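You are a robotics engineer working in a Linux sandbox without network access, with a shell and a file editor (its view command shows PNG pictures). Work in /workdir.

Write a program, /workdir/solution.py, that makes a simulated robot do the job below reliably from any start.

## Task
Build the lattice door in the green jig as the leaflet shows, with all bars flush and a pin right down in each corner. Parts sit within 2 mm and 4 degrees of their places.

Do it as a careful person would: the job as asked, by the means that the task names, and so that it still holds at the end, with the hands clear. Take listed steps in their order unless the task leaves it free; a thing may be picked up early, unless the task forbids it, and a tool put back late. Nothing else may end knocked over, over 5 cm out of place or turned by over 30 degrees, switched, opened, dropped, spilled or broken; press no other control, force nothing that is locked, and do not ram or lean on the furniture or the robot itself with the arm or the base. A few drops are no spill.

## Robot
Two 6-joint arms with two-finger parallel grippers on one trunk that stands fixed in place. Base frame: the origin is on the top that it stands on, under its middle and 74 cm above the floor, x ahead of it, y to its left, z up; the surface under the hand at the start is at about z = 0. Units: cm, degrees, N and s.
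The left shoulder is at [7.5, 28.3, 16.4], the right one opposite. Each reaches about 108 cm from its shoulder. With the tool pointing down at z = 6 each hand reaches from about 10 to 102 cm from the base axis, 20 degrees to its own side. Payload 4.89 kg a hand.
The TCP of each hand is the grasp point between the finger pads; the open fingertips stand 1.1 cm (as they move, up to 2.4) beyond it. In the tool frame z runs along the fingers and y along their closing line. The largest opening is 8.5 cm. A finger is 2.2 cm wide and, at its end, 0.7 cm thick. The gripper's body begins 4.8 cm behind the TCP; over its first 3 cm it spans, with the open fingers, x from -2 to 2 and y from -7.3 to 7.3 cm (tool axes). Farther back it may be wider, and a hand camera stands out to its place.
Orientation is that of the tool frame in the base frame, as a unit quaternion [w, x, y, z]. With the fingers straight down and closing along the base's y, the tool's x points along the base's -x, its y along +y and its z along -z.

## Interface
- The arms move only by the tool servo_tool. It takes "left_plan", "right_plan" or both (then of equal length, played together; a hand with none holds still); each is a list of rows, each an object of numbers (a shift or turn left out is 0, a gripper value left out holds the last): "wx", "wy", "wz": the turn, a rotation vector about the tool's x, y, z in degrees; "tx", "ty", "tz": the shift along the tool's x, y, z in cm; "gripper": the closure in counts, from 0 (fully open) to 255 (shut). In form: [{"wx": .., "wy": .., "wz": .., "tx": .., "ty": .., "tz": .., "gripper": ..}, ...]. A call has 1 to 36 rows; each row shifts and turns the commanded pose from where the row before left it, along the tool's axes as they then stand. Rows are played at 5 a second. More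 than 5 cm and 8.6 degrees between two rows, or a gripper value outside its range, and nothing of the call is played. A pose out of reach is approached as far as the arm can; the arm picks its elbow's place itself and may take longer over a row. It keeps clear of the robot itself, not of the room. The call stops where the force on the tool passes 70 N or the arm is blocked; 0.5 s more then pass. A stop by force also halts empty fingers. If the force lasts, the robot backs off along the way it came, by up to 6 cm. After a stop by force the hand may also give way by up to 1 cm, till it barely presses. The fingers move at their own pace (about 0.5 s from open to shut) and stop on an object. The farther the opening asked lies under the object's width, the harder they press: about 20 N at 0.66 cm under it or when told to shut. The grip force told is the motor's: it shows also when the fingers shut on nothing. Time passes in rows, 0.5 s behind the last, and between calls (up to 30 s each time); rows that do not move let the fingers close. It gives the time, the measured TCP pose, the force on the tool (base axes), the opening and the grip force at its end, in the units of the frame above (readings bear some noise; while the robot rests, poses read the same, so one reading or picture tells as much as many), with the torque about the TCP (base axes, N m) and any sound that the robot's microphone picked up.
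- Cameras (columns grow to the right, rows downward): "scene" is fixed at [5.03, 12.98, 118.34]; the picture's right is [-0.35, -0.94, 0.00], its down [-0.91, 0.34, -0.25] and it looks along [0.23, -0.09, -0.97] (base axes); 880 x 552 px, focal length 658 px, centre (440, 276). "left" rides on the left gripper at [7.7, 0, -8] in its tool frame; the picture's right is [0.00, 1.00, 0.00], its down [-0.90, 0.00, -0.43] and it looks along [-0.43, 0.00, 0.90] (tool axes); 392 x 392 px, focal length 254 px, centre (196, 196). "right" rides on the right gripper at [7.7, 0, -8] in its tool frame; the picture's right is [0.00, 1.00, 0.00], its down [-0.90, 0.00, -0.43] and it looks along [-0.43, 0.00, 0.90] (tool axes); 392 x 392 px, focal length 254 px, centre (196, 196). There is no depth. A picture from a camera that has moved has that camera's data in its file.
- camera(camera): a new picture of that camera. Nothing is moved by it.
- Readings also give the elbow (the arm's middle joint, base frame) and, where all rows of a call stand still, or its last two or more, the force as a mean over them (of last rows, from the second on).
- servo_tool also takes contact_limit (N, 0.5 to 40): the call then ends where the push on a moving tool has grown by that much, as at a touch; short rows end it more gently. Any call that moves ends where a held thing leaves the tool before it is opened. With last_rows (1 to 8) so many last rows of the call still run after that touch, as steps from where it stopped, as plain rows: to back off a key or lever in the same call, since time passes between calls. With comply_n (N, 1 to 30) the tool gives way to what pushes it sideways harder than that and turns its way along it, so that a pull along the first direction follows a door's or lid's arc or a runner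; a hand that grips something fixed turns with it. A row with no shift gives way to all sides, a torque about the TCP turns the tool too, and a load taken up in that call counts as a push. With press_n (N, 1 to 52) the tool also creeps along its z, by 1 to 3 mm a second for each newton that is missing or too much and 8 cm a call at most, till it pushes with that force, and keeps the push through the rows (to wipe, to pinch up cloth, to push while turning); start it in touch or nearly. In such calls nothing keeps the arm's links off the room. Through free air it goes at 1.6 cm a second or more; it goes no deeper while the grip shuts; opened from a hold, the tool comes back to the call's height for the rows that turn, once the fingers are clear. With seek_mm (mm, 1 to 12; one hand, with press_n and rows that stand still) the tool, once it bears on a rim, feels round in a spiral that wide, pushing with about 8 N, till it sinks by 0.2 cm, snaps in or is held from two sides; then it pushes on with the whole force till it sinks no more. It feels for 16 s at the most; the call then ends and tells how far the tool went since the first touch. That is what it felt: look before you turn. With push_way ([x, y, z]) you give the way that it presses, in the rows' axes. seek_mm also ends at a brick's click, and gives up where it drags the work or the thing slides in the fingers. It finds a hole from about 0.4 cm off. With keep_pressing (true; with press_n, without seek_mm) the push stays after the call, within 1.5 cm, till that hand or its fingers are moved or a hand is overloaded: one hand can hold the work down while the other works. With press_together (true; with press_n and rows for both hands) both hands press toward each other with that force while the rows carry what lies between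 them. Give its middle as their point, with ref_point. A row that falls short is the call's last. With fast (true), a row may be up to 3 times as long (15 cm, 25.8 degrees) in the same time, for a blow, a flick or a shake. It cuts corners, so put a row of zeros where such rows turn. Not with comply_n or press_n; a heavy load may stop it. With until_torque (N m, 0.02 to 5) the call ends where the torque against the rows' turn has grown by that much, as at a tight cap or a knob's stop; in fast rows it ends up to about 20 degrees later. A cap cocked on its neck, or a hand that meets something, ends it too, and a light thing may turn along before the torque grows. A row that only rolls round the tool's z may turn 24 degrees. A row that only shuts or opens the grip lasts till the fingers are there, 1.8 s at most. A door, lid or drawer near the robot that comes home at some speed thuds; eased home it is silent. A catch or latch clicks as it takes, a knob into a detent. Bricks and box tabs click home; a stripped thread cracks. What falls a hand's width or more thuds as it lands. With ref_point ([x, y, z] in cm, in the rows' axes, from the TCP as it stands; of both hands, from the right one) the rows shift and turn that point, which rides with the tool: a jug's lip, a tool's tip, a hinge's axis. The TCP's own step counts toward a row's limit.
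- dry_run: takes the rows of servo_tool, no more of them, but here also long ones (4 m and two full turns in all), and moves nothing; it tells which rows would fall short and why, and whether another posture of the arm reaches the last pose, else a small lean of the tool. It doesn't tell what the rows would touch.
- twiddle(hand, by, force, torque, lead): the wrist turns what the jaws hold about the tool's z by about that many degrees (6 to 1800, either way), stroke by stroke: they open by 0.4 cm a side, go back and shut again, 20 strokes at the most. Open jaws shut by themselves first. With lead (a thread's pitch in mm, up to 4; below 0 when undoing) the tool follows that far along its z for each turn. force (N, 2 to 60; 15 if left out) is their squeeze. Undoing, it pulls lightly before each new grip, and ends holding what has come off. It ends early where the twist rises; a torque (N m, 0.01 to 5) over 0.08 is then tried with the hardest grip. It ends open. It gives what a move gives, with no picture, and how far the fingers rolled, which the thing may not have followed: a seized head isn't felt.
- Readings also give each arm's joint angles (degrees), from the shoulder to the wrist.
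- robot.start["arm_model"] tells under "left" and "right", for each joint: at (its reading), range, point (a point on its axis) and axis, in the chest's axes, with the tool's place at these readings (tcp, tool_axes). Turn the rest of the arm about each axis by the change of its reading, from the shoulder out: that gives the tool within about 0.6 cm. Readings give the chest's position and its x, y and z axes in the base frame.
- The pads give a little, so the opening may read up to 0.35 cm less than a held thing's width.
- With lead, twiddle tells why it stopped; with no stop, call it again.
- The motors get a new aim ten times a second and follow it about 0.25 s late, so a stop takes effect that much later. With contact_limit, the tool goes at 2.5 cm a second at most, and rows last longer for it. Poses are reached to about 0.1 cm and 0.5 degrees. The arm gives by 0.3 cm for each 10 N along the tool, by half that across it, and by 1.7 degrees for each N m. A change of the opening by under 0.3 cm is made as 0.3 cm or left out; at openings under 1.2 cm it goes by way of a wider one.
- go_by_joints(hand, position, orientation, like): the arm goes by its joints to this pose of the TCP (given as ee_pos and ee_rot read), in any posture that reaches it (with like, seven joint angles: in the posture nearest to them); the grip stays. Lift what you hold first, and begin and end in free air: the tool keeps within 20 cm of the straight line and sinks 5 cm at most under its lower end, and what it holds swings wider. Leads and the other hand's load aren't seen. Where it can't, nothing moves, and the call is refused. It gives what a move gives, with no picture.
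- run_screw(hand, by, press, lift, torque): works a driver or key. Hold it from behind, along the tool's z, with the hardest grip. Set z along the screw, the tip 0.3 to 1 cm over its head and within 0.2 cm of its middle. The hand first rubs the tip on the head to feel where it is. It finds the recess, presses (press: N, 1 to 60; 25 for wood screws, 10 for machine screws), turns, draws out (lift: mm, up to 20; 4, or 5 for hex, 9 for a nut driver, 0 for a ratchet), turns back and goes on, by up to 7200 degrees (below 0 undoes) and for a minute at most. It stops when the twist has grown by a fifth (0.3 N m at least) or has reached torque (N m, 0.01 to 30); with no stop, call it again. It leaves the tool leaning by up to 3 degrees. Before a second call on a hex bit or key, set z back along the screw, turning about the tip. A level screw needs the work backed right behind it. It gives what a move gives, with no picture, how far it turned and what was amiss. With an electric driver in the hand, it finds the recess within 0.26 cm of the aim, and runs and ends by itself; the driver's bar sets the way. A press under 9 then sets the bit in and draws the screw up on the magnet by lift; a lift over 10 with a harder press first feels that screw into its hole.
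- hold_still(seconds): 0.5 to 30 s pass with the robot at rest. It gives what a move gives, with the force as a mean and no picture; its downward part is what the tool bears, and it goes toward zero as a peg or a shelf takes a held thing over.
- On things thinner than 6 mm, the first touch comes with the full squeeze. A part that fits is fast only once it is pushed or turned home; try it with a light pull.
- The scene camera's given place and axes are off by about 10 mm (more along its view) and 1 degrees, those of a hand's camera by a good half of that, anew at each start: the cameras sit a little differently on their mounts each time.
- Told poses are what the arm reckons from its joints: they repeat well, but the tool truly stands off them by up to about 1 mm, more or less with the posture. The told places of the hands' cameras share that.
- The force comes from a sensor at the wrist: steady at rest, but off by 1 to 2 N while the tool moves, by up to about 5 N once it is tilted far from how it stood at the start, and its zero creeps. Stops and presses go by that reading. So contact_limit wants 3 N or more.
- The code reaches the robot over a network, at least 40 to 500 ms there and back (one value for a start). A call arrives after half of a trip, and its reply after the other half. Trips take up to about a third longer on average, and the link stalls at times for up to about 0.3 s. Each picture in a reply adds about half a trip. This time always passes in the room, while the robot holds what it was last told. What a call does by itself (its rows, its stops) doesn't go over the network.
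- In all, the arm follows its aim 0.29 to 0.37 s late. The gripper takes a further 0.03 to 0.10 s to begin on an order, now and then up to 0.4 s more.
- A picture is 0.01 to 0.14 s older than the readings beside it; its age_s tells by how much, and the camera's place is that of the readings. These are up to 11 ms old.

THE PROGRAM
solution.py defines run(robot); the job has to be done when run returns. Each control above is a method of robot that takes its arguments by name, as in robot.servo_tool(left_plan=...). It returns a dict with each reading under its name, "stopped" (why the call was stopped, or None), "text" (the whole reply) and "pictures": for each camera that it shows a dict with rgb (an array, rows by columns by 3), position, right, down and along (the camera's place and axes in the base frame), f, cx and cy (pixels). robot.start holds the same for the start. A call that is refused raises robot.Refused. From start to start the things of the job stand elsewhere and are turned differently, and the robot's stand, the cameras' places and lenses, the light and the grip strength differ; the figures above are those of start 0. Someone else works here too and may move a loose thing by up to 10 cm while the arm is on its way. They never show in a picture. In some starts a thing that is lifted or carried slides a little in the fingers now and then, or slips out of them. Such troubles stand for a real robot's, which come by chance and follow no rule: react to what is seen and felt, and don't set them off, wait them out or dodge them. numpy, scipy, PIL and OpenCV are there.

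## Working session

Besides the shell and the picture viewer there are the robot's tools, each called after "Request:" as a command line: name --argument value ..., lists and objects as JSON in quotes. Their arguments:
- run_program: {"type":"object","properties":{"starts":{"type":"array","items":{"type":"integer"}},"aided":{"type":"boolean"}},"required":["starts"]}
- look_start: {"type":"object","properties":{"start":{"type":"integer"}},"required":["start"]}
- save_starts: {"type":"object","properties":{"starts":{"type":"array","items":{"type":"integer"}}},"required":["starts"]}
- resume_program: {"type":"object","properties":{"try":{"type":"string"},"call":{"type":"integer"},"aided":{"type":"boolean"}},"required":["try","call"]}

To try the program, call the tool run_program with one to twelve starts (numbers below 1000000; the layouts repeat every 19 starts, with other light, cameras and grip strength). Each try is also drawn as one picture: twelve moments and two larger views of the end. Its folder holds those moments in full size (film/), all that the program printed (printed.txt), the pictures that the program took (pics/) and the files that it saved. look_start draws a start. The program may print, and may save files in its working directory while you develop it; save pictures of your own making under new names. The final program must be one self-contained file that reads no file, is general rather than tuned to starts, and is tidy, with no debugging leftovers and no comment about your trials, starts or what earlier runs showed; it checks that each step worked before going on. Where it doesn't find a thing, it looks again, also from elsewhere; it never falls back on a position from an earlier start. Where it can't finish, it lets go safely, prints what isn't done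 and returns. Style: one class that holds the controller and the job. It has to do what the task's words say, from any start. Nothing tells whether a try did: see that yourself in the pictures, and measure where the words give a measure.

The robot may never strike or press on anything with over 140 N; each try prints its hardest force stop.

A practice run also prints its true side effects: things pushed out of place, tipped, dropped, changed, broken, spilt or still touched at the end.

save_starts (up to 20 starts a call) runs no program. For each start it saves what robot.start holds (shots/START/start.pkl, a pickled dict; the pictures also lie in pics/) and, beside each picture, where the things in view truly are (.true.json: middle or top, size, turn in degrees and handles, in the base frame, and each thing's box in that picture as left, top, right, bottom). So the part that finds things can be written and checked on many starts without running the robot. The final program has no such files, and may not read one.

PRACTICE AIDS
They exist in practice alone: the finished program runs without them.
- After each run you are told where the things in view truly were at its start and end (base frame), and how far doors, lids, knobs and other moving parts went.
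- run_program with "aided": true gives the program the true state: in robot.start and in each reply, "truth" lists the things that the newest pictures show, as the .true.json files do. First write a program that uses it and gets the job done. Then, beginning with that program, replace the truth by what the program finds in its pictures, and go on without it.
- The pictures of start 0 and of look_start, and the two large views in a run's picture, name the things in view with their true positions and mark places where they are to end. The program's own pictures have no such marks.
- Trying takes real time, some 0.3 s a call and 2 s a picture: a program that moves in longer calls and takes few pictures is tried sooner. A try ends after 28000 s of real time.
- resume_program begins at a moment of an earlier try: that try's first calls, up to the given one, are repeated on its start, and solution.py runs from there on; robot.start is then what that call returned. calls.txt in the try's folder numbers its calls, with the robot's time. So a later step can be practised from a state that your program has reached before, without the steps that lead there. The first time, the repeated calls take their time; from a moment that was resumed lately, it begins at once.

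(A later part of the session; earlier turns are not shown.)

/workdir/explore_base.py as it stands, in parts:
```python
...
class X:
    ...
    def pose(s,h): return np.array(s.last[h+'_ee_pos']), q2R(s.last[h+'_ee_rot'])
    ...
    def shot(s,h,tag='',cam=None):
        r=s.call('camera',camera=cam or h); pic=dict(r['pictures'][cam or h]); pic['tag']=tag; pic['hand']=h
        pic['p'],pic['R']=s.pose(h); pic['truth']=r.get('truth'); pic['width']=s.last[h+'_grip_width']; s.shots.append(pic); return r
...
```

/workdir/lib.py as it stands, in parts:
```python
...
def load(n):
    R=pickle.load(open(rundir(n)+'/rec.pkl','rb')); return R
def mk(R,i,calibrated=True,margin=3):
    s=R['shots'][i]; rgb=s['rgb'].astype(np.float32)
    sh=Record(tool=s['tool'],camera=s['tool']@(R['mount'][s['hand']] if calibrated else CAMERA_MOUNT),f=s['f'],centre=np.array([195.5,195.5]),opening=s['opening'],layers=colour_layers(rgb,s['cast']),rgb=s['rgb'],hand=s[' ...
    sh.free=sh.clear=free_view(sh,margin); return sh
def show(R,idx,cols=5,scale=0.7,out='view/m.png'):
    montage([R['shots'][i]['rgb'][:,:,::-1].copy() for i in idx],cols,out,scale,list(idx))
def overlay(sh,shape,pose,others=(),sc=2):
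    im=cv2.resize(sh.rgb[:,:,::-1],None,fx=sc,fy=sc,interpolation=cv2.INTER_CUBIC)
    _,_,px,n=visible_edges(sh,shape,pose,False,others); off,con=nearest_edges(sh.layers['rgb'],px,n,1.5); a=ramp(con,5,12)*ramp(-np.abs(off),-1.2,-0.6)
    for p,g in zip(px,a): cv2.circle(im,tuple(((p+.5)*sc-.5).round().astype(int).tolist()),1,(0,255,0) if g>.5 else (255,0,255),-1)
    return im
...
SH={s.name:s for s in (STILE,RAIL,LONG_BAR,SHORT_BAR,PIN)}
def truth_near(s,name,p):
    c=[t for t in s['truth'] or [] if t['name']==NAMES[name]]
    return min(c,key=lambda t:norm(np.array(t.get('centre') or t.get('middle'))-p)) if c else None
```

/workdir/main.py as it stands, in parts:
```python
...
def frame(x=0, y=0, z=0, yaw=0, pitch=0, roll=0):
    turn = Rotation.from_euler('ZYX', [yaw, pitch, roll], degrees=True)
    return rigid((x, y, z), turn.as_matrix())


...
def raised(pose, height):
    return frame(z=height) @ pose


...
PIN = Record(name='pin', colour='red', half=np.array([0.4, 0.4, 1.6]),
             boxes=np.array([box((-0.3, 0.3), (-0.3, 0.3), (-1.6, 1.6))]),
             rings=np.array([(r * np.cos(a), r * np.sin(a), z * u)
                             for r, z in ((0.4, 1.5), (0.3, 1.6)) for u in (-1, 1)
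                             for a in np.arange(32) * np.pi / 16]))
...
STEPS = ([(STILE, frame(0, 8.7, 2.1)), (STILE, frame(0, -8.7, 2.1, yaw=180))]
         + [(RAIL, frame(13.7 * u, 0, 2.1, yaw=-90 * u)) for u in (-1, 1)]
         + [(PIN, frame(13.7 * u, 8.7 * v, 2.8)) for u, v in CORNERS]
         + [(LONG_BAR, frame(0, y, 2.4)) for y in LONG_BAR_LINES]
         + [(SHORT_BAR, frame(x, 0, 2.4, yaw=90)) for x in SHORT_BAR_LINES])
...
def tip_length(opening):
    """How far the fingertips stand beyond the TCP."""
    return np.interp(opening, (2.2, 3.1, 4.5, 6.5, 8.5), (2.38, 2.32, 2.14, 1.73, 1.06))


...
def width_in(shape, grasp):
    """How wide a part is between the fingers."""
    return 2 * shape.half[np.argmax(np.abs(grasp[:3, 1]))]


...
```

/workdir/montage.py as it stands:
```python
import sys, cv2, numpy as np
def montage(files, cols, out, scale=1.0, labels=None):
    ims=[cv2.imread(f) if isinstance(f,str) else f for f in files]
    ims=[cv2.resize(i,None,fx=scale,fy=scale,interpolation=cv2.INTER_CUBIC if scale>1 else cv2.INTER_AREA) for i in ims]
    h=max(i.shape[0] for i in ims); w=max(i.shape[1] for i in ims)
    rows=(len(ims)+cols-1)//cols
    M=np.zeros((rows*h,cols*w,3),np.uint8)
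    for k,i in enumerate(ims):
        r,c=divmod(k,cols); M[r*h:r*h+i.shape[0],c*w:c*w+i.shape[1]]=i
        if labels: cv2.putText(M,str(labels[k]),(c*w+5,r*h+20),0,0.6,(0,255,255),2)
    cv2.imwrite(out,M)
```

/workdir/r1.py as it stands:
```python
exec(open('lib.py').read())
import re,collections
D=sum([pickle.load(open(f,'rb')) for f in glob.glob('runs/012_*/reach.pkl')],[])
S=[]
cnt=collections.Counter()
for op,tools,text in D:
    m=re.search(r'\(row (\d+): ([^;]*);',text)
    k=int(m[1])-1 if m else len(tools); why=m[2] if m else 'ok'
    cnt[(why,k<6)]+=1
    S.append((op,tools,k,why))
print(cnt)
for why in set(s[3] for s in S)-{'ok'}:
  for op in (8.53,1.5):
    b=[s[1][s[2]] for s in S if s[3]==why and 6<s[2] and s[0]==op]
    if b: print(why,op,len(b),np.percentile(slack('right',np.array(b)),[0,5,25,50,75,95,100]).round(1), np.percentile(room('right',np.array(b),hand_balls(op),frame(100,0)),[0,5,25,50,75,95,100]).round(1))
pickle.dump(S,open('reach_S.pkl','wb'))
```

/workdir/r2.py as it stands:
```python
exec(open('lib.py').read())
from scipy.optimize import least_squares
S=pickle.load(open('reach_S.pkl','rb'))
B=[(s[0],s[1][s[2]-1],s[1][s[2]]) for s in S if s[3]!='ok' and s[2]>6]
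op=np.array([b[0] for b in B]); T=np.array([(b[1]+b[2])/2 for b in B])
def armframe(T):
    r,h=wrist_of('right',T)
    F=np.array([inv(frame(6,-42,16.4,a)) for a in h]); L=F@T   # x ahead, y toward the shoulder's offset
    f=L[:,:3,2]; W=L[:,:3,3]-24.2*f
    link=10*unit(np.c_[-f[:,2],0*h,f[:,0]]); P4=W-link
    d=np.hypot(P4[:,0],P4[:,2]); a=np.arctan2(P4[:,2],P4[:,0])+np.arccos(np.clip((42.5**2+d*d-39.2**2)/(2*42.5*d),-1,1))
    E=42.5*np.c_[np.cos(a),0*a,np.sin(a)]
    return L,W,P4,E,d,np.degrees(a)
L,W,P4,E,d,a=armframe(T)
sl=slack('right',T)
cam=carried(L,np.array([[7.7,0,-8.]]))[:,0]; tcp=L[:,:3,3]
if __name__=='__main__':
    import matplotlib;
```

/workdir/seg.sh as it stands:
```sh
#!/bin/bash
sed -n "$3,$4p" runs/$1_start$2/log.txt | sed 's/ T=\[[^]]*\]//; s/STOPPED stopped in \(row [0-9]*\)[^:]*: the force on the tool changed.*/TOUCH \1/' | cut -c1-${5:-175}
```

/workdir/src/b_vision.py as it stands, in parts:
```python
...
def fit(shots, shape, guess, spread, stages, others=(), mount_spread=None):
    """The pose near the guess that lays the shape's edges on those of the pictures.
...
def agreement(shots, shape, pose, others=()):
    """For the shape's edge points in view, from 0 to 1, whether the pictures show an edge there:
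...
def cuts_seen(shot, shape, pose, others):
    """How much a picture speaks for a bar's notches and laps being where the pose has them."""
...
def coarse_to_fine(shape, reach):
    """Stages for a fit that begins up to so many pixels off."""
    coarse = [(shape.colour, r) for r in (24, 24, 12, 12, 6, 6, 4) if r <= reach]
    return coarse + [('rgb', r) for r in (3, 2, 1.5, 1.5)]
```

```bash
cd /workdir && cat > t.py <<'EOF'
exec(open('lib.py').read())
R=load((11,11))
for i in range(58,90):
    s=R['shots'][i]; shape=STEPS[min(s['k'],14)][0]
    t=truth_near(s,shape.name,s['tool'][:3,3])
    print(i,s['hand'],s['k'],bool(s['load']),round(s['opening'],1),t and (t['centre'],t['size'],t['yaw'],t['tilt']))
show(R,[61,64,67,68,70,73,74,77,78,82],5,0.8)
EOF
python t.py
```

```text
58 left 9 False 8.5 ([45.4, 48.4, 0.6], [26.4, 1.2, 1.2], 1.0, 0)
59 left 9 False 2.0 ([45.4, 48.4, 0.6], [26.4, 1.2, 1.2], 1.0, 0)
60 left 9 True 1.2 ([38.7, 10.0, 5.9], [26.4, 1.2, 1.2], -90.0, 0)
61 left 10 False 8.5 ([32.7, 43.3, 0.6], [26.4, 1.2, 1.2], 176.0, 0)
62 left 10 False 1.9 ([32.7, 43.3, 0.6], [26.4, 1.2, 1.2], 176.0, 0)
63 left 10 True 1.2 ([33.0, 0.0, 8.9], [26.4, 1.2, 1.2], 180.0, 45)
64 right 10 True 1.2 ([31.2, 10.0, 6.0], [26.4, 1.2, 1.2], -90.0, 90)
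65 right 10 True 1.2 ([33.1, 0.0, 9.0], [26.4, 1.2, 1.2], 180.0, 45)
66 left 10 True 1.2 ([31.2, 10.0, 6.0], [26.4, 1.2, 1.2], 90.0, 0)
67 left 11 False 8.5 ([49.4, 7.0, 0.6], [16.4, 1.2, 1.2], -90.0, 0)
68 left 11 False 8.5 ([49.4, 7.0, 0.6], [16.4, 1.2, 1.2], -90.0, 0)
69 left 11 False 1.9 ([49.4, 7.0, 0.6], [16.4, 1.2, 1.2], -90.0, 0)
70 left 11 False 8.5 ([49.4, 7.0, 0.6], [16.4, 1.2, 1.2], -90.0, 0)
71 left 11 False 1.9 ([49.4, 7.0, 0.6], [16.4, 1.2, 1.2], -90.0, 0)
72 left 11 True 1.2 ([33.0, -0.1, 9.0], [16.4, 1.2, 1.2], -180.0, 45)
73 right 11 True 1.2 ([35.1, 5.6, 5.9], [16.4, 1.2, 1.2], 180.0, 90)
74 right 11 True 1.2 ([34.9, 5.6, 5.6], [16.4, 1.2, 1.2], -180.0, 90)
75 right 11 False 8.5 ([34.9, 5.6, 3.0], [16.4, 1.2, 1.2], 180.0, 90)
76 right 11 False 8.5 ([34.9, 5.6, 3.0], [16.4, 1.2, 1.2], 180.0, 90)
77 right 11 False 8.5 ([34.9, 5.6, 3.0], [16.4, 1.2, 1.2], 180.0, 90)
78 right 11 False 8.5 ([34.9, 5.6, 3.0], [16.4, 1.2, 1.2], 180.0, 90)
79 right 11 False 1.9 ([34.9, 5.6, 3.0], [16.4, 1.2, 1.2], 180.0, 90)
80 right 11 True 1.2 ([33.0, 0.0, 9.0], [16.4, 1.2, 1.2], -180.0, 46)
81 left 11 True 1.2 ([33.0, -0.1, 8.9], [16.4, 1.2, 1.2], 0.0, 44)
82 right 11 True 1.2 ([34.9, 5.6, 5.9], [16.4, 1.2, 1.2], 0.0, 89)
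83 right 11 True 1.2 ([33.1, 0.0, 9.0], [16.4, 1.2, 1.2], 0.0, 44)
84 left 11 True 1.2 ([35.0, 5.6, 6.0], [16.4, 1.2, 1.2], 0.0, 0)
85 right 12 False 8.5 ([44.3, -24.6, 0.6], [16.4, 1.2, 1.2], 1.0, 0)
86 right 12 False 8.5 ([47.2, -31.5, 0.6], [16.4, 1.2, 1.2], -167.0, 0)
87 right 12 False 1.9 ([47.2, -31.5, 0.6], [16.4, 1.2, 1.2], -167.0, 0)
88 right 12 False 8.5 ([47.2, -31.5, 0.6], [16.4, 1.2, 1.2], -167.0, 0)
89 right 12 False 2.0 ([40.5, -18.5, 0.6], [16.4, 1.2, 1.2], 5.0, 0)
```

View /workdir/view/m.png

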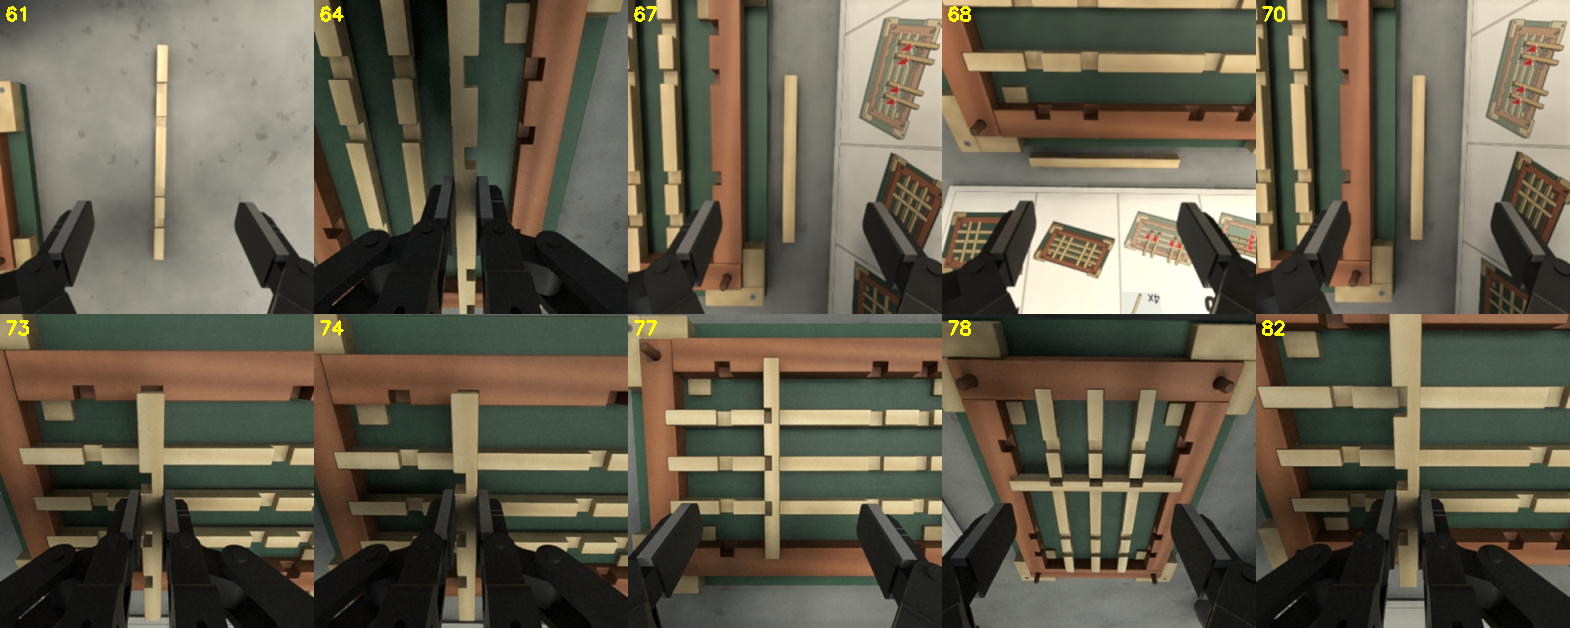

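```bash
cd /workdir && ./seg.sh 011 14 156 180 220; grep -n "no grasp" -B12 -A3 runs/011_start16/log.txt | cut -c1-250 | head -60; cat > t.py <<'EOF'
exec(open('lib.py').read())
import json
for st in range(19):
    fs=glob.glob('shots/%d/pics/*scene.true.json'%st) or glob.glob('shots/%d/*scene*.true.json'%st)
    if not fs: print(st,'none'); continue
    T=json.load(open(fs[0])); T=T['things'] if isinstance(T,dict) else T
    print(st,[(t['name'][:5],(t.get('centre') or t.get('middle') or t.get('top')),t.get('tilt')) for t in T if 'pin' in t['name']])
EOF
python t.py
```

```text
== done rail at call 112 (real 658 s, cpu 24 s)
    leads [(0.87, 17.3, -43.2, 0), (0.87, 17.6, -27.4, 0), (0.79, 24.0, -44.3, 0), (0.69, 23.9, -47.8, 0)]
  #113 r[27]  t=241 p=[22.33, -44.33, 9.81] F=[1.0, -1.3, 0.7] w=8.48/0.1  
  #114 shot 35
    leads [(0.98, 24.3, -48.3, 0), (0.97, 17.3, -43.3, 0), (0.96, 24.3, -44.3, 0)]
  #115 r[19]  t=247 p=[23.0, -37.87, 17.61] F=[1.0, -0.2, 0.8] w=8.48/0.0  
  #116 shot 36
    seen [ 17.225 -43.315   1.599] [ 0. -0.  1.] 0.9923652313787628
  #117 dry right hand would fall short: row 2, 3, 4, 5, 6, 7, 8, 9, 10, 11, 12, 13, 14, 15, 16, 17 (row 2: the arm would meet the robot's body; short by 0.8 cm and 8.0 degrees; another posture of the arm reaches the last
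  #118 dry right hand would fall short: row 2, 3, 4, 5, 6, 7, 8, 9, 10, 11, 12, 13, 14, 15, 16, 17, 18, 19 (row 2: the arm would meet the robot's body; short by 0.7 cm and 8.0 degrees; another posture of the arm reaches 
  #119 dry right hand would fall short: row 2, 3, 4, 5, 6, 7, 8, 9, 10, 11, 12, 13, 14, 15, 16, 17, 18, 19, 20, 21 (row 2: the arm would meet the robot's body; short by 0.5 cm and 7.0 degrees; another posture of the arm 
  #120 dry every row is in reach
    grasp 5.305594578360243 [  -1.399   -0.      -2.375  -55.623   -0.    -171.19 ]
  #121 r[7]  t=252 p=[21.05, -43.7, 7.24] F=[0.5, -1.3, 1.5] w=1.45/0.1  
  #122 shot 37
    late look [ 0.001  0.006  0.009  0.013  0.039 -0.   ] 0.8104592221396881
  #123 r[4] {'contact_limit': 6} t=256 p=[18.61, -43.42, 4.04] F=[1.0, -1.3, 1.1] w=1.45/0.1  
    at grasp [-0.045 -0.03  -0.039 -0.32   0.129  0.056]
  #124 r[1]  t=257 p=[18.61, -43.42, 4.0] F=[1.1, -1.64, 1.72] w=0.76/41.4  
  #125 r[11]  t=258 p=[18.6, -43.4, 4.64] F=[1.0, -1.2, 0.6] w=0.76/41.2  right hand out of reach, approached as far as the arm can: row 1 (row 1: the arm would meet the robot's body; short by 1.1 cm and 0.0 degrees)
Traceback (most recent call last):
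  File "solution.py", line 1407, in run
    experiment(job)
    ~~~~~~~~~~^^^^^
  File "solution.py", line 1428, in experiment
245-    leads [(0.95, 16.4, -39.9, 0), (0.93, 24.6, -31.9, 0)]
246-  #171 r[19]  t=300 p=[20.15, -33.03, 17.62] F=[-0.4, 0.8, 0.0] T=[-0.07, -0.05, 0.01] w=8.51/0.0  
247-  #172 shot 52
248-    seen [ 16.197 -39.911   1.6  ] [0. 0. 1.] 0.988118668521444
249-  #173 dry right hand would fall short: row 1, 2, 3, 4, 5, 6, 7, 8, 9, 10, 11, 12, 13, 14, 15, 16, 17, 18 (row 1: the arm would meet the robot's body; short by 0.4 cm and 4.0 degrees; another posture of the arm reaches the last pose)
250-  #174 dry right hand would fall short: row 1, 2, 3, 4, 5, 6, 7, 8, 9, 10, 11, 12, 13, 14, 15, 16, 17, 18, 19 (row 1: the arm would meet the robot's body; short by 0.3 cm and 4.0 degrees; another posture of the arm reaches the last pose)
251-  #175 dry right hand would fall short: row 1, 2, 3, 4, 5, 6, 7, 8, 9, 10, 11, 12, 13, 14, 15, 16, 17, 18, 19, 20 (row 1: the arm would meet the robot's body; short by 0.3 cm and 3.0 degrees; another posture of the arm reaches the last pose)
252-  #176 dry right hand would fall short: row 1, 2, 3, 4, 5, 6, 7, 8, 9, 10, 11, 12, 13, 14, 15, 16, 17, 18, 19, 20 (row 1: the arm would meet the robot's body; short by 0.3 cm and 4.0 degrees; another posture of the arm reaches the last pose)
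253-  #177 dry right hand would fall short: row 1, 2, 3, 4, 5, 6, 7, 8, 9, 10, 11, 12, 13, 14, 15, 16, 17 (row 1: the arm would meet the robot's body; short by 0.5 cm and 4.0 degrees; no clear posture reaches the last pose from here; it does with the
254-  #178 dry right hand would fall short: row 1, 2, 3, 4, 5, 6, 7, 8, 9, 10, 11, 12, 13, 14, 15, 16, 17, 18 (row 1: the arm would meet the robot's body; short by 0.4 cm and 4.0 degrees; another posture of the arm reaches the last pose)
255-  #179 dry right hand would fall short: row 1, 2, 3, 4, 5, 6, 7, 8, 9, 10, 11, 12, 13, 14, 15, 16, 17, 18, 19, 20 (row 1: the arm would meet the robot's body; short by 0.3 cm and 3.0 degrees; another posture of the arm reaches the last pose)
256-  #180 dry right hand would fall short: row 2, 3, 4, 5, 6, 7, 8, 9, 10, 11, 12, 13, 14, 15, 16, 17, 18, 19, 20, 21, 22 (row 2: the arm would meet the robot's body; short by 0.5 cm and 8.0 degrees; no clear posture reaches the last pose from here;
257:    no grasp [7.175 7.21  7.252 7.277]
258-  #181 r[15]  t=307 p=[51.25, -33.02, 57.74] F=[-0.2, 0.7, 0.1] T=[-0.11, -0.01, 0.0] w=8.51/0.0  
259-  #182 l[24]  t=313 p=[19.41, -40.07, 11.08] F=[0.2, -0.4, 0.7] T=[0.05, -0.03, 0.01] w=8.51/0.0  
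260-  #183 shot 53
--
279-    leads [(0.9, 16.2, -39.9, 0)]
280-  #198 l[21]  t=337 p=[18.13, -39.24, 9.67] F=[-0.6, -0.4, 0.8] T=[0.06, -0.12, 0.01] w=8.48/0.1  
281-  #199 shot 57
282-    seen [ 16.19  -39.902   1.601] [-0. -0.  1.] 0.9143518954071246
283-  #200 dry left hand would fall short: row 1, 2, 3, 4, 5, 6, 7, 8, 9, 10, 11, 12, 13, 14, 15, 16, 17, 18, 19, 20, 21, 22 (row 1: the arm would meet the other arm; short by 0.1 cm and 8.0 degrees; another posture of the arm reaches the last pose)
284-  #201 dry left hand would fall short: row 1, 2, 3, 4, 5, 6, 7, 8, 9, 10, 11, 12, 13, 14, 15, 16, 17, 18, 19, 20, 21, 22, 23, 24 (row 1: the arm would meet the other arm; short by 0.1 cm and 8.0 degrees; another posture of the arm reaches the las
285-  #202 dry left hand would fall short: row 1, 2, 3, 4, 5, 6, 7, 8, 9, 10, 11, 12, 13, 14, 15, 16, 17, 18, 19, 20, 21, 22, 23 (row 1: the arm would meet the other arm; short by 0.2 cm and 8.0 degrees; another posture of the arm reaches the last po
286-  #203 dry left hand would fall short: row 1, 2, 3, 4, 5, 6, 7, 8, 9, 10, 11, 12, 13, 14, 15, 16, 17, 18, 19, 20, 21 (row 1: the arm would meet the other arm; short by 0.2 cm and 8.0 degrees; no clear posture reaches the last pose from here; it d
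287-  #204 dry left hand would fall short: row 1, 2, 3, 4, 5, 6, 7, 8, 9, 10, 11, 12, 13, 14, 15, 16, 17, 18, 19, 20, 21, 22, 23, 24, 25 (row 1: the arm would meet the other arm; short by 0.2 cm and 8.0 degrees; another posture of the arm reaches the
288-  #205 dry left hand would fall short: row 1, 2, 3, 4, 5, 6, 7, 8, 9, 10, 11, 12, 13, 14, 15, 16, 17, 18, 19, 20, 21, 22 (row 1: the arm would meet the other arm; short by 0.2 cm and 8.0 degrees; another posture of the arm reaches the last pose)
289-  #206 dry left hand would fall short: row 1, 2, 3, 4, 5, 6, 7, 8, 9, 10, 11, 12, 13, 14, 15, 16, 17, 18, 19, 20, 21, 22, 23, 24 (row 1: the arm would meet the other arm; short by 0.1 cm and 8.0 degrees; another posture of the arm reaches the las
290-  #207 dry left hand would fall short: row 1, 2, 3, 4, 5, 6, 7, 8, 9, 10, 11, 12, 13, 14, 15, 16, 17, 18, 19, 20, 21, 22, 23, 24, 25, 26 (row 1: the arm would meet the other arm; short by 0.2 cm and 8.0 degrees; no clear posture reaches the last 
291:    no grasp [5.578 5.629 5.999 6.06 ]
292-  #208 l[25]  t=345 p=[38.79, 23.13, 11.42] F=[-1.0, -0.6, -0.4] T=[0.09, -0.18, 0.01] w=8.48/0.1  
293-  #209 shot 58
294-    leads [(1.0, 44.6, 13.2, 0)]
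0 [('corne', [24.0, -15.6, 2.0], 0), ('corne', [24.0, -19.2, 2.0], 0), ('corne', [26.3, -24.8, 1.6], 0), ('corne', [20.1, -33.5, 1.6], 0)]
1 [('corne', [24.0, -19.2, 2.0], 0), ('corne', [24.0, -22.8, 2.0], 0), ('corne', [28.1, -32.0, 1.6], 0)]
2 [('corne', [33.7, -37.6, 1.6], 0)]
3 [('corne', [9.1, -11.2, 1.6], 0), ('corne', [24.0, -25.5, 2.0], 0), ('corne', [15.9, -19.5, 1.6], 0), ('corne', [24.3, -41.7, 1.6], 0)]
4 [('corne', [24.0, -44.2, 2.0], 0), ('corne', [24.4, -58.5, 1.6], 0)]
5 []
6 [('corne', [24.0, -29.2, 2.0], 0), ('corne', [24.0, -32.8, 2.0], 0), ('corne', [24.0, -36.4, 2.0], 0)]
7 [('corne', [10.4, 5.1, 1.6], 0), ('corne', [19.0, -14.2, 2.0], 0), ('corne', [19.0, -17.8, 2.0], 0), ('corne', [28.3, -25.5, 1.6], 0)]
8 [('corne', [24.0, -15.6, 2.0], 0), ('corne', [24.0, -19.2, 2.0], 0), ('corne', [24.0, -22.8, 2.0], 0), ('corne', [31.2, -31.3, 1.6], 0)]
9 [('corne', [19.0, -20.6, 2.0], 0), ('corne', [19.0, -24.2, 2.0], 0), ('corne', [19.0, -27.8, 2.0], 0), ('corne', [23.7, -35.6, 1.6], 0)]
10 [('corne', [24.0, -32.8, 2.0], 0)]
11 [('corne', [19.9, -5.2, 1.6], 0), ('corne', [24.0, -19.2, 2.0], 0), ('corne', [24.0, -22.8, 2.0], 0), ('corne', [24.0, -26.4, 2.0], 0)]
12 [('corne', [16.9, -9.9, 1.6], 0), ('corne', [24.0, -19.2, 2.0], 0), ('corne', [24.0, -22.8, 2.0], 0), ('corne', [13.1, -31.3, 1.6], 0)]
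13 []
14 [('corne', [17.6, -27.4, 1.6], 0), ('corne', [24.0, -44.2, 2.0], 0), ('corne', [24.0, -47.8, 2.0], 0), ('corne', [17.3, -43.3, 1.6], 0)]
15 []
16 [('corne', [21.3, -24.0, 1.3], 48), ('corne', [24.0, -29.2, 2.0], 0), ('corne', [24.0, -32.8, 2.0], 0), ('corne', [16.2, -39.9, 1.6], 0)]
17 [('corne', [33.1, -20.3, 1.6], 0), ('corne', [18.0, -33.7, 1.6], 0)]
18 [('corne', [24.0, -29.2, 2.0], 0), ('corne', [24.0, -32.8, 2.0], 0)]
```

```bash
cd /workdir && python r3.py 2>&1 | cut -c1-200; python r1.py | cut -c1-250
```

```text
[13.4  15.15  8.52  9.27 -0.98] 176.78266975414977
[-2.58 -1.9  -1.49 -0.44  0.01  0.41  1.12  1.68  4.88]
0 602 [-2.3 -1.6  0.   1.2  4.5] min of term -2.3
1 245 [-2.6 -1.6  0.   1.2  4.9] min of term -2.6
2 346 [-1.2 -0.5  0.   0.5  3.3] min of term -1.2
[13.32 15.15  8.77  9.39 -0.83  1.68  2.29  0.87  5.16] 99.07810588112773
[-2.7  -1.38 -0.78 -0.3  -0.    0.3   0.89  1.41  4.64]
0 605 [-1.3 -0.7 -0.   0.9  4.3] min of term -1.3
1 238 [-2.7 -1.4  0.   1.   4.6] min of term -2.7
2 350 [-1.2 -0.5  0.   0.5  3.3] min of term -1.2
4.6 [4.8 4.6 8.5] 8.53 tcp [17.4 10.7  0.6] cam [22.1  6.6  9.7] W [14.4 13.3 24.4] P4 [ 4.5 23.2] a 145.0
4.3 [ 4.3  8.7 14.2] 1.5 tcp [14.5 14.6  4.3] cam [20.1  8.5 11.7] W [15.5 13.3 28.4] P4 [ 5.5 28.9] a 142.0
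3.5 [ 3.5  5.9 10.2] 1.5 tcp [14.7 12.1  0.8] cam [ 9.2 17.9  8.5] W [14.6 13.3 25. ] P4 [ 4.6 25. ] a 144.0
3.3 [5.5 9.5 3.3] 1.5 tcp [21.  16.1 -1.7] cam [13.8 21.2  5. ] W [13.5 13.3 21.1] P4 [ 4. 18.] a 145.0
2.8 [ 2.8  5.4 10.2] 1.5 tcp [14.4  7.7  1.1] cam [20.3 14.5  7.6] W [14.9 13.3 24.6] P4 [ 4.9 24.8] a 144.0
2.8 [2.8 4.3 9.7] 8.53 tcp [15.2 13.1  0.1] cam [ 8.9 17.6  8.1] W [15.1 13.3 24.3] P4 [ 5.1 24.3] a 143.0
2.6 [ 2.6 11.6 13.9] 8.53 tcp [14.1 16.3  4.2] cam [18.8 21.6 12.8] W [14.9 13.3 28.3] P4 [ 4.9 28.6] a 143.0
2.5 [ 2.5  5.6 12.9] 1.5 tcp [12.4 11.3  2.6] cam [ 5.7 13.3 11.2] W [14.9 13.3 26.6] P4 [ 4.9 27.7] a 144.0
Counter({("the arm would meet the robot's body", False): 1202, ('ok', False): 83, ("the arm would meet the robot's body", True): 35})
the arm would meet the robot's body 8.53 609 [-6.9 -3.6 -1.2 -0.7  0.2  1.5 11.1] [-5.9 -2.6 -0.2  0.3  1.1  2.2  3.3]
the arm would meet the robot's body 1.5 586 [-6.7 -4.9 -2.3 -1.1 -0.6  0.9 15.4] [-5.7 -3.9 -1.3 -0.1  0.4  1.7  3.7]
```

```bash
cd /workdir && cat > f5.py <<'EOF'
exec(open('lib.py').read())
def cands(shot,shape,guess):
    order=[0,1,2,3,4,5] if abs((inv(guess)@shot.tool)[1,1])>0.7 else [0,2,1,3,5,4]
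    out=[fit([shot], shape, guess, np.take((0.03, 0.1, 0.01, 0.1, 0.05, 0.5),order), coarse_to_fine(shape, 6))]
    pivot=shot.tool@frame(z=tip_length(0)-0.5)
    for drop,pitch in product((0,0.7),range(-20,21,4)):
        start=raised(pivot@frame(pitch=pitch)@inv(pivot)@guess,-drop)
        out.append(fit([shot],shape,start,np.take((0.1,0.1,0.4,0.1,3,0.5),order),coarse_to_fine(shape,12)))
    return out
res=[]
for st in map(int,sys.argv[1:]):
    R=load((11,st))
    for i,s in enumerate(R['shots']):
        if not s['load'] or s['load'][0]=='pin': continue
        shape=SH[s['load'][0]]; sh=mk(R,i); guess=sh.tool@s['load'][1]
        t=truth_near(s,shape.name,guess[:3,3]); t0=time.time()
        C=cands(sh,shape,guess)
        res.append((st,i,shape.name,t,guess,C,[agreement([sh],shape,p) for p in C],[cuts_seen(sh,shape,p,()) for p in C],time.time()-t0))
pickle.dump(res,open('f5_%s.pkl'%sys.argv[1],'wb'))
EOF
(python f5.py 0 1 2 4 5 7 & python f5.py 8 9 11 12 14 16; wait); cat > f5b.py <<'EOF'
exec(open('lib.py').read())
res=pickle.load(open('f5_0.pkl','rb'))+pickle.load(open('f5_8.pkl','rb'))
print(len(res),np.mean([r[-1] for r in res]))
M=[]
for st,i,n,t,guess,C,A,cs,_ in res:
    if t is None: continue
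    sc=np.array([ (np.concatenate(a)-0.4).sum()/max(1,1) for a in A])
    sh=np.array([ np.concatenate(a).sum()/max(len(np.concatenate(a)),40) for a in A])
    b=np.argmax(sh); dz=t['centre'][2]-guess[2,3]; gt=np.degrees(np.arcsin(guess[2,0]))
    slid=abs(dz)>0.2 or (t['tilt'] not in (0,44,45,46,89,90) and t['tilt']>1)
    if slid or sh[b]-sh[0]>0.08: print(st,i,n,'SLID' if slid else '    ','truth dz %.2f tilt %s'%(dz,t['tilt']),'firm %.2f best %.2f'%(sh[0],sh[b]),'est dz %.2f tilt %.1f'%(C[b][2,3]-guess[2,3],np.degrees(np.arcsin(C[b][2,0]))),'xy',(C[b][:2,3]-t['centre'][:2]).round(2), 'sum %.0f %.0f'%(sc[0],sc[b]), np.argmax(sc)==b)
    if not slid: M.append((sh[0],sh[b]-sh[0],sc.max()-sc[0]))
print(np.percentile(M,[0,5,50,95,100],axis=0).T)
EOF
python f5b.py
```

```text
121 0.6653151472737967
0 30 stile      truth dz -0.14 tilt 45 firm 0.49 best 0.79 est dz -0.22 tilt 2.1 xy [-0.04 -0.1 ] sum 10 44 True
0 31 stile      truth dz -0.03 tilt 0 firm 0.75 best 0.96 est dz -0.12 tilt -1.2 xy [ 0.06 -0.01] sum 35 56 True
1 25 stile SLID truth dz -0.35 tilt 0 firm 0.48 best 0.92 est dz -0.43 tilt 0.7 xy [0.09 0.07] sum 10 71 True
1 34 rail      truth dz -0.16 tilt 0 firm 0.73 best 0.88 est dz -0.12 tilt 0.5 xy [-0.05  0.04] sum 36 54 True
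1 63 short bar SLID truth dz -0.81 tilt 8 firm 0.62 best 0.96 est dz -0.63 tilt 8.0 xy [0.12 0.07] sum 16 44 True
1 74 short bar SLID truth dz 0.08 tilt 2 firm 0.97 best 0.97 est dz 0.00 tilt -0.3 xy [0.02 0.05] sum 42 42 True
2 25 stile      truth dz -0.05 tilt 0 firm 0.77 best 0.87 est dz -0.04 tilt 0.5 xy [0.01 0.01] sum 53 67 False
2 31 rail      truth dz 0.06 tilt 1 firm 0.78 best 0.88 est dz -0.04 tilt 1.3 xy [-0.04 -0.05] sum 48 61 True
2 56 long bar SLID truth dz -0.11 tilt 11 firm 0.50 best 0.93 est dz -0.04 tilt 12.0 xy [0.09 0.14] sum 11 60 True
2 67 long bar SLID truth dz -0.01 tilt 11 firm 0.46 best 0.95 est dz -0.01 tilt 11.2 xy [ 0.09 -0.03] sum 6 65 True
4 28 stile      truth dz -0.17 tilt 0 firm 0.48 best 0.88 est dz -0.25 tilt -0.8 xy [ 0.09 -0.01] sum 9 57 False
4 59 long bar      truth dz 0.04 tilt 0 firm 0.90 best 0.98 est dz -0.08 tilt 0.5 xy [-0.06 -0.02] sum 46 55 False
4 62 long bar      truth dz 0.05 tilt 0 firm 0.89 best 0.99 est dz -0.05 tilt -0.6 xy [-0.11 -0.06] sum 45 56 True
4 66 short bar SLID truth dz -1.13 tilt 7 firm 0.54 best 0.96 est dz -1.12 tilt -7.2 xy [0.04 0.06] sum 11 50 True
7 31 rail SLID truth dz 0.01 tilt 17 firm 0.26 best 0.96 est dz -0.06 tilt 17.3 xy [-0.    0.04] sum -18 71 True
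8 25 stile      truth dz 0.02 tilt 1 firm 0.69 best 0.85 est dz -0.02 tilt 1.5 xy [ 0.17 -0.12] sum 31 47 True
8 34 rail      truth dz -0.05 tilt 0 firm 0.81 best 0.91 est dz -0.07 tilt -0.5 xy [ 0.04 -0.01] sum 48 63 True
8 59 long bar      truth dz 0.03 tilt 0 firm 0.86 best 0.96 est dz 0.38 tilt 3.9 xy [0.02 0.04] sum 47 56 True
8 75 short bar SLID truth dz -0.10 tilt 2 firm 0.69 best 0.96 est dz -0.21 tilt 3.1 xy [0.04 0.07] sum 16 31 False
9 25 stile      truth dz -0.01 tilt 45 firm 0.74 best 0.96 est dz -0.06 tilt 0.6 xy [ 0.13 -0.05] sum 40 64 True
11 36 rail      truth dz -0.01 tilt 0 firm 0.86 best 0.95 est dz -0.05 tilt 0.5 xy [ 0.01 -0.06] sum 56 65 True
11 65 long bar      truth dz -0.05 tilt 45 firm 0.73 best 0.87 est dz 0.06 tilt -2.0 xy [-0.01 -0.05] sum 31 40 True
11 72 short bar      truth dz -0.01 tilt 45 firm 0.75 best 0.89 est dz 0.02 tilt -1.7 xy [ 0.07 -0.02] sum 24 25 False
12 25 stile      truth dz 0.03 tilt 1 firm 0.73 best 0.84 est dz 0.02 tilt 0.7 xy [ 0.06 -0.06] sum 41 54 False
12 28 stile SLID truth dz -0.02 tilt 11 firm 0.35 best 0.88 est dz -0.05 tilt 13.0 xy [-0.03 -0.02] sum -8 63 True
14 25 stile      truth dz 0.02 tilt 0 firm 0.78 best 0.86 est dz -0.05 tilt 0.8 xy [ 0.09 -0.03] sum 46 57 True
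16 31 rail      truth dz -0.11 tilt 0 firm 0.74 best 0.93 est dz -0.13 tilt 0.9 xy [-0.07 -0.03] sum 48 76 False
16 40 rail      truth dz -0.06 tilt 1 firm 0.84 best 0.95 est dz -0.07 tilt 0.5 xy [ 0.07 -0.02] sum 62 77 False
16 113 short bar      truth dz -0.03 tilt 0 firm 0.87 best 0.98 est dz -0.16 tilt -1.0 xy [-0.04  0.03] sum 37 46 True
16 117 short bar      truth dz -0.02 tilt 0 firm 0.85 best 0.94 est dz -0.16 tilt 1.0 xy [ 0.05 -0.01] sum 35 43 True
[[ 0.476  0.733  0.899  0.978  1.   ]
 [ 0.     0.     0.035  0.158  0.408]
 [ 0.     0.     3.501 16.892 50.347]]
```

```bash
cd /workdir && cat > f6.py <<'EOF'
exec(open('lib.py').read())
res=pickle.load(open('f5_%s.pkl'%sys.argv[1],'rb')); cache={}; out=[]
for st,i,n,t,guess,C,A,cs,_ in res:
    if st not in cache: cache={st:load((11,st))}
    sh=mk(cache[st],i); shape=SH[n]
    s=np.array([ np.concatenate(a).sum()/max(len(np.concatenate(a)),40) for a in A]); b=np.argmax(s); pose=C[b] if s[b]>s[0]+0.12 else C[0]
    H=[]
    for roll,turn in product((0,90,180,270),(0,180)):
        p=fit([sh],shape,pose@frame(yaw=turn,roll=roll),(0.05,0.05,0.05,0.1,0.1,0.1),coarse_to_fine(shape,0))
        L=agreement([sh],shape,p)[0]
        H.append((cuts_seen(sh,shape,p,()),L.sum()/max(len(L),20),abs(width_in(shape,inv(p)@sh.tool)-sh.opening)<0.35))
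    out.append((st,i,n,t and t['tilt'],np.array(H)))
pickle.dump(out,open('f6_%s.pkl'%sys.argv[1],'wb'))
EOF
(python f6.py 0 & python f6.py 8; wait); python - <<'EOF'
import pickle,numpy as np
np.set_printoptions(precision=2,suppress=True,linewidth=200)
res=pickle.load(open('f6_0.pkl','rb'))+pickle.load(open('f6_8.pkl','rb'))
for name in ('stile','rail','long bar','short bar'):
    M=[]
    for st,i,n,tilt,H in res:
        if n!=name: continue
        m=np.where(H[:,2],H[:,0]+3*H[:,1],-9); k=2 if 'bar' in n else 1
        M.append((m[:k].max()-m[k:].max(),st,i,tilt if tilt is not None else -1,H[0,0],H[0,1],k+np.argmax(m[k:])))
    M=np.array(sorted(M)); print(name,len(M)); print(M[:7]); print(np.percentile(M[:,0],[25,50,100]))
EOF
```

```text
stile 25
[[ 0.2   2.   25.    0.    0.29  0.77  4.  ]
 [ 0.48 14.   25.    0.    0.25  0.82  5.  ]
 [ 0.61  2.   28.    0.    0.29  0.93  4.  ]
 [ 0.61  0.   31.    0.    0.4   0.98  5.  ]
 [ 0.61  7.   25.    0.    0.29  0.9   5.  ]
 [ 0.62  8.   25.    1.    0.27  0.97  4.  ]
 [ 0.64 12.   28.   11.    0.52  0.95  5.  ]]
[0.64 0.76 1.2 ]
rail 18
[[ 0.75  2.   34.    0.    0.1   0.96  1.  ]
 [ 0.81  1.   34.    0.    0.37  0.86  5.  ]
 [ 0.83  1.   31.    0.    0.35  0.83  5.  ]
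 [ 1.01 11.   36.    0.    0.36  0.92  4.  ]
 [ 1.1   0.   37.   45.    0.64  0.88  5.  ]
 [ 1.11  8.   34.    0.    0.37  0.87  5.  ]
 [ 1.12  7.   31.   17.    0.34  0.96  5.  ]]
[1.11 1.2  1.45]
long bar 26
[[-0.87 11.   64.   90.    0.25  0.74  6.  ]
 [-0.68 11.   63.   45.    0.24  0.86  3.  ]
 [ 0.69 11.   66.    0.    0.69  0.99  3.  ]
 [ 0.7  11.   65.   45.    0.36  0.96  7.  ]
 [ 0.8  11.   60.    0.    0.89  1.    3.  ]
 [ 0.82 11.   57.    0.    0.92  0.99  2.  ]
 [ 0.91  8.   53.    0.    0.45  1.    4.  ]]
[0.93 1.07 1.64]
short bar 52
[[-0.91 11.   80.   46.    0.11  0.6   2.  ]
 [-0.52 11.   82.   89.    0.    0.88  2.  ]
 [-0.49 11.   73.   90.    0.    0.87  2.  ]
 [-0.47 11.   74.   90.    0.    0.85  5.  ]
 [-0.26 11.   81.   44.   -0.26  0.99  7.  ]
 [-0.03  1.   70.    1.    0.    0.91  7.  ]
 [-0.02 11.   84.    0.    0.    0.98  2.  ]]
[0.17 0.22 0.83]
```

```bash
cd /workdir && cat > t.py <<'EOF'
exec(open('lib.py').read())
ims=[];lab=[]
for st in (0,1,2,4,5,7,8,9,11,12,14,16):
    R=load((11,st))
    for i,s in enumerate(R['shots']):
        if not s['load'] or s['load'][0]!='pin': continue
        g=s['tool']@s['load'][1]; t=truth_near(s,'pin',g[:3,3])
        d=t and (np.array(t['centre'])-g[:3,3]).round(2)
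        odd=t is None or norm(d)>0.22 or t['tilt']>1
        if odd: print(st,i,d,t and t['tilt'])
        if odd or len(ims)<6:
            sh=mk(R,i); ims.append(overlay(sh,PIN,g,sc=3)[300:900,380:800]); lab.append('%d/%d'%(st,i))
montage(ims[:12],6,'view/m.png',0.65,lab[:12])
EOF
python t.py
```

```text
5 45 [-0.07  0.02 -0.08] 4
11 50 [-0.02  0.    0.06] 2
```

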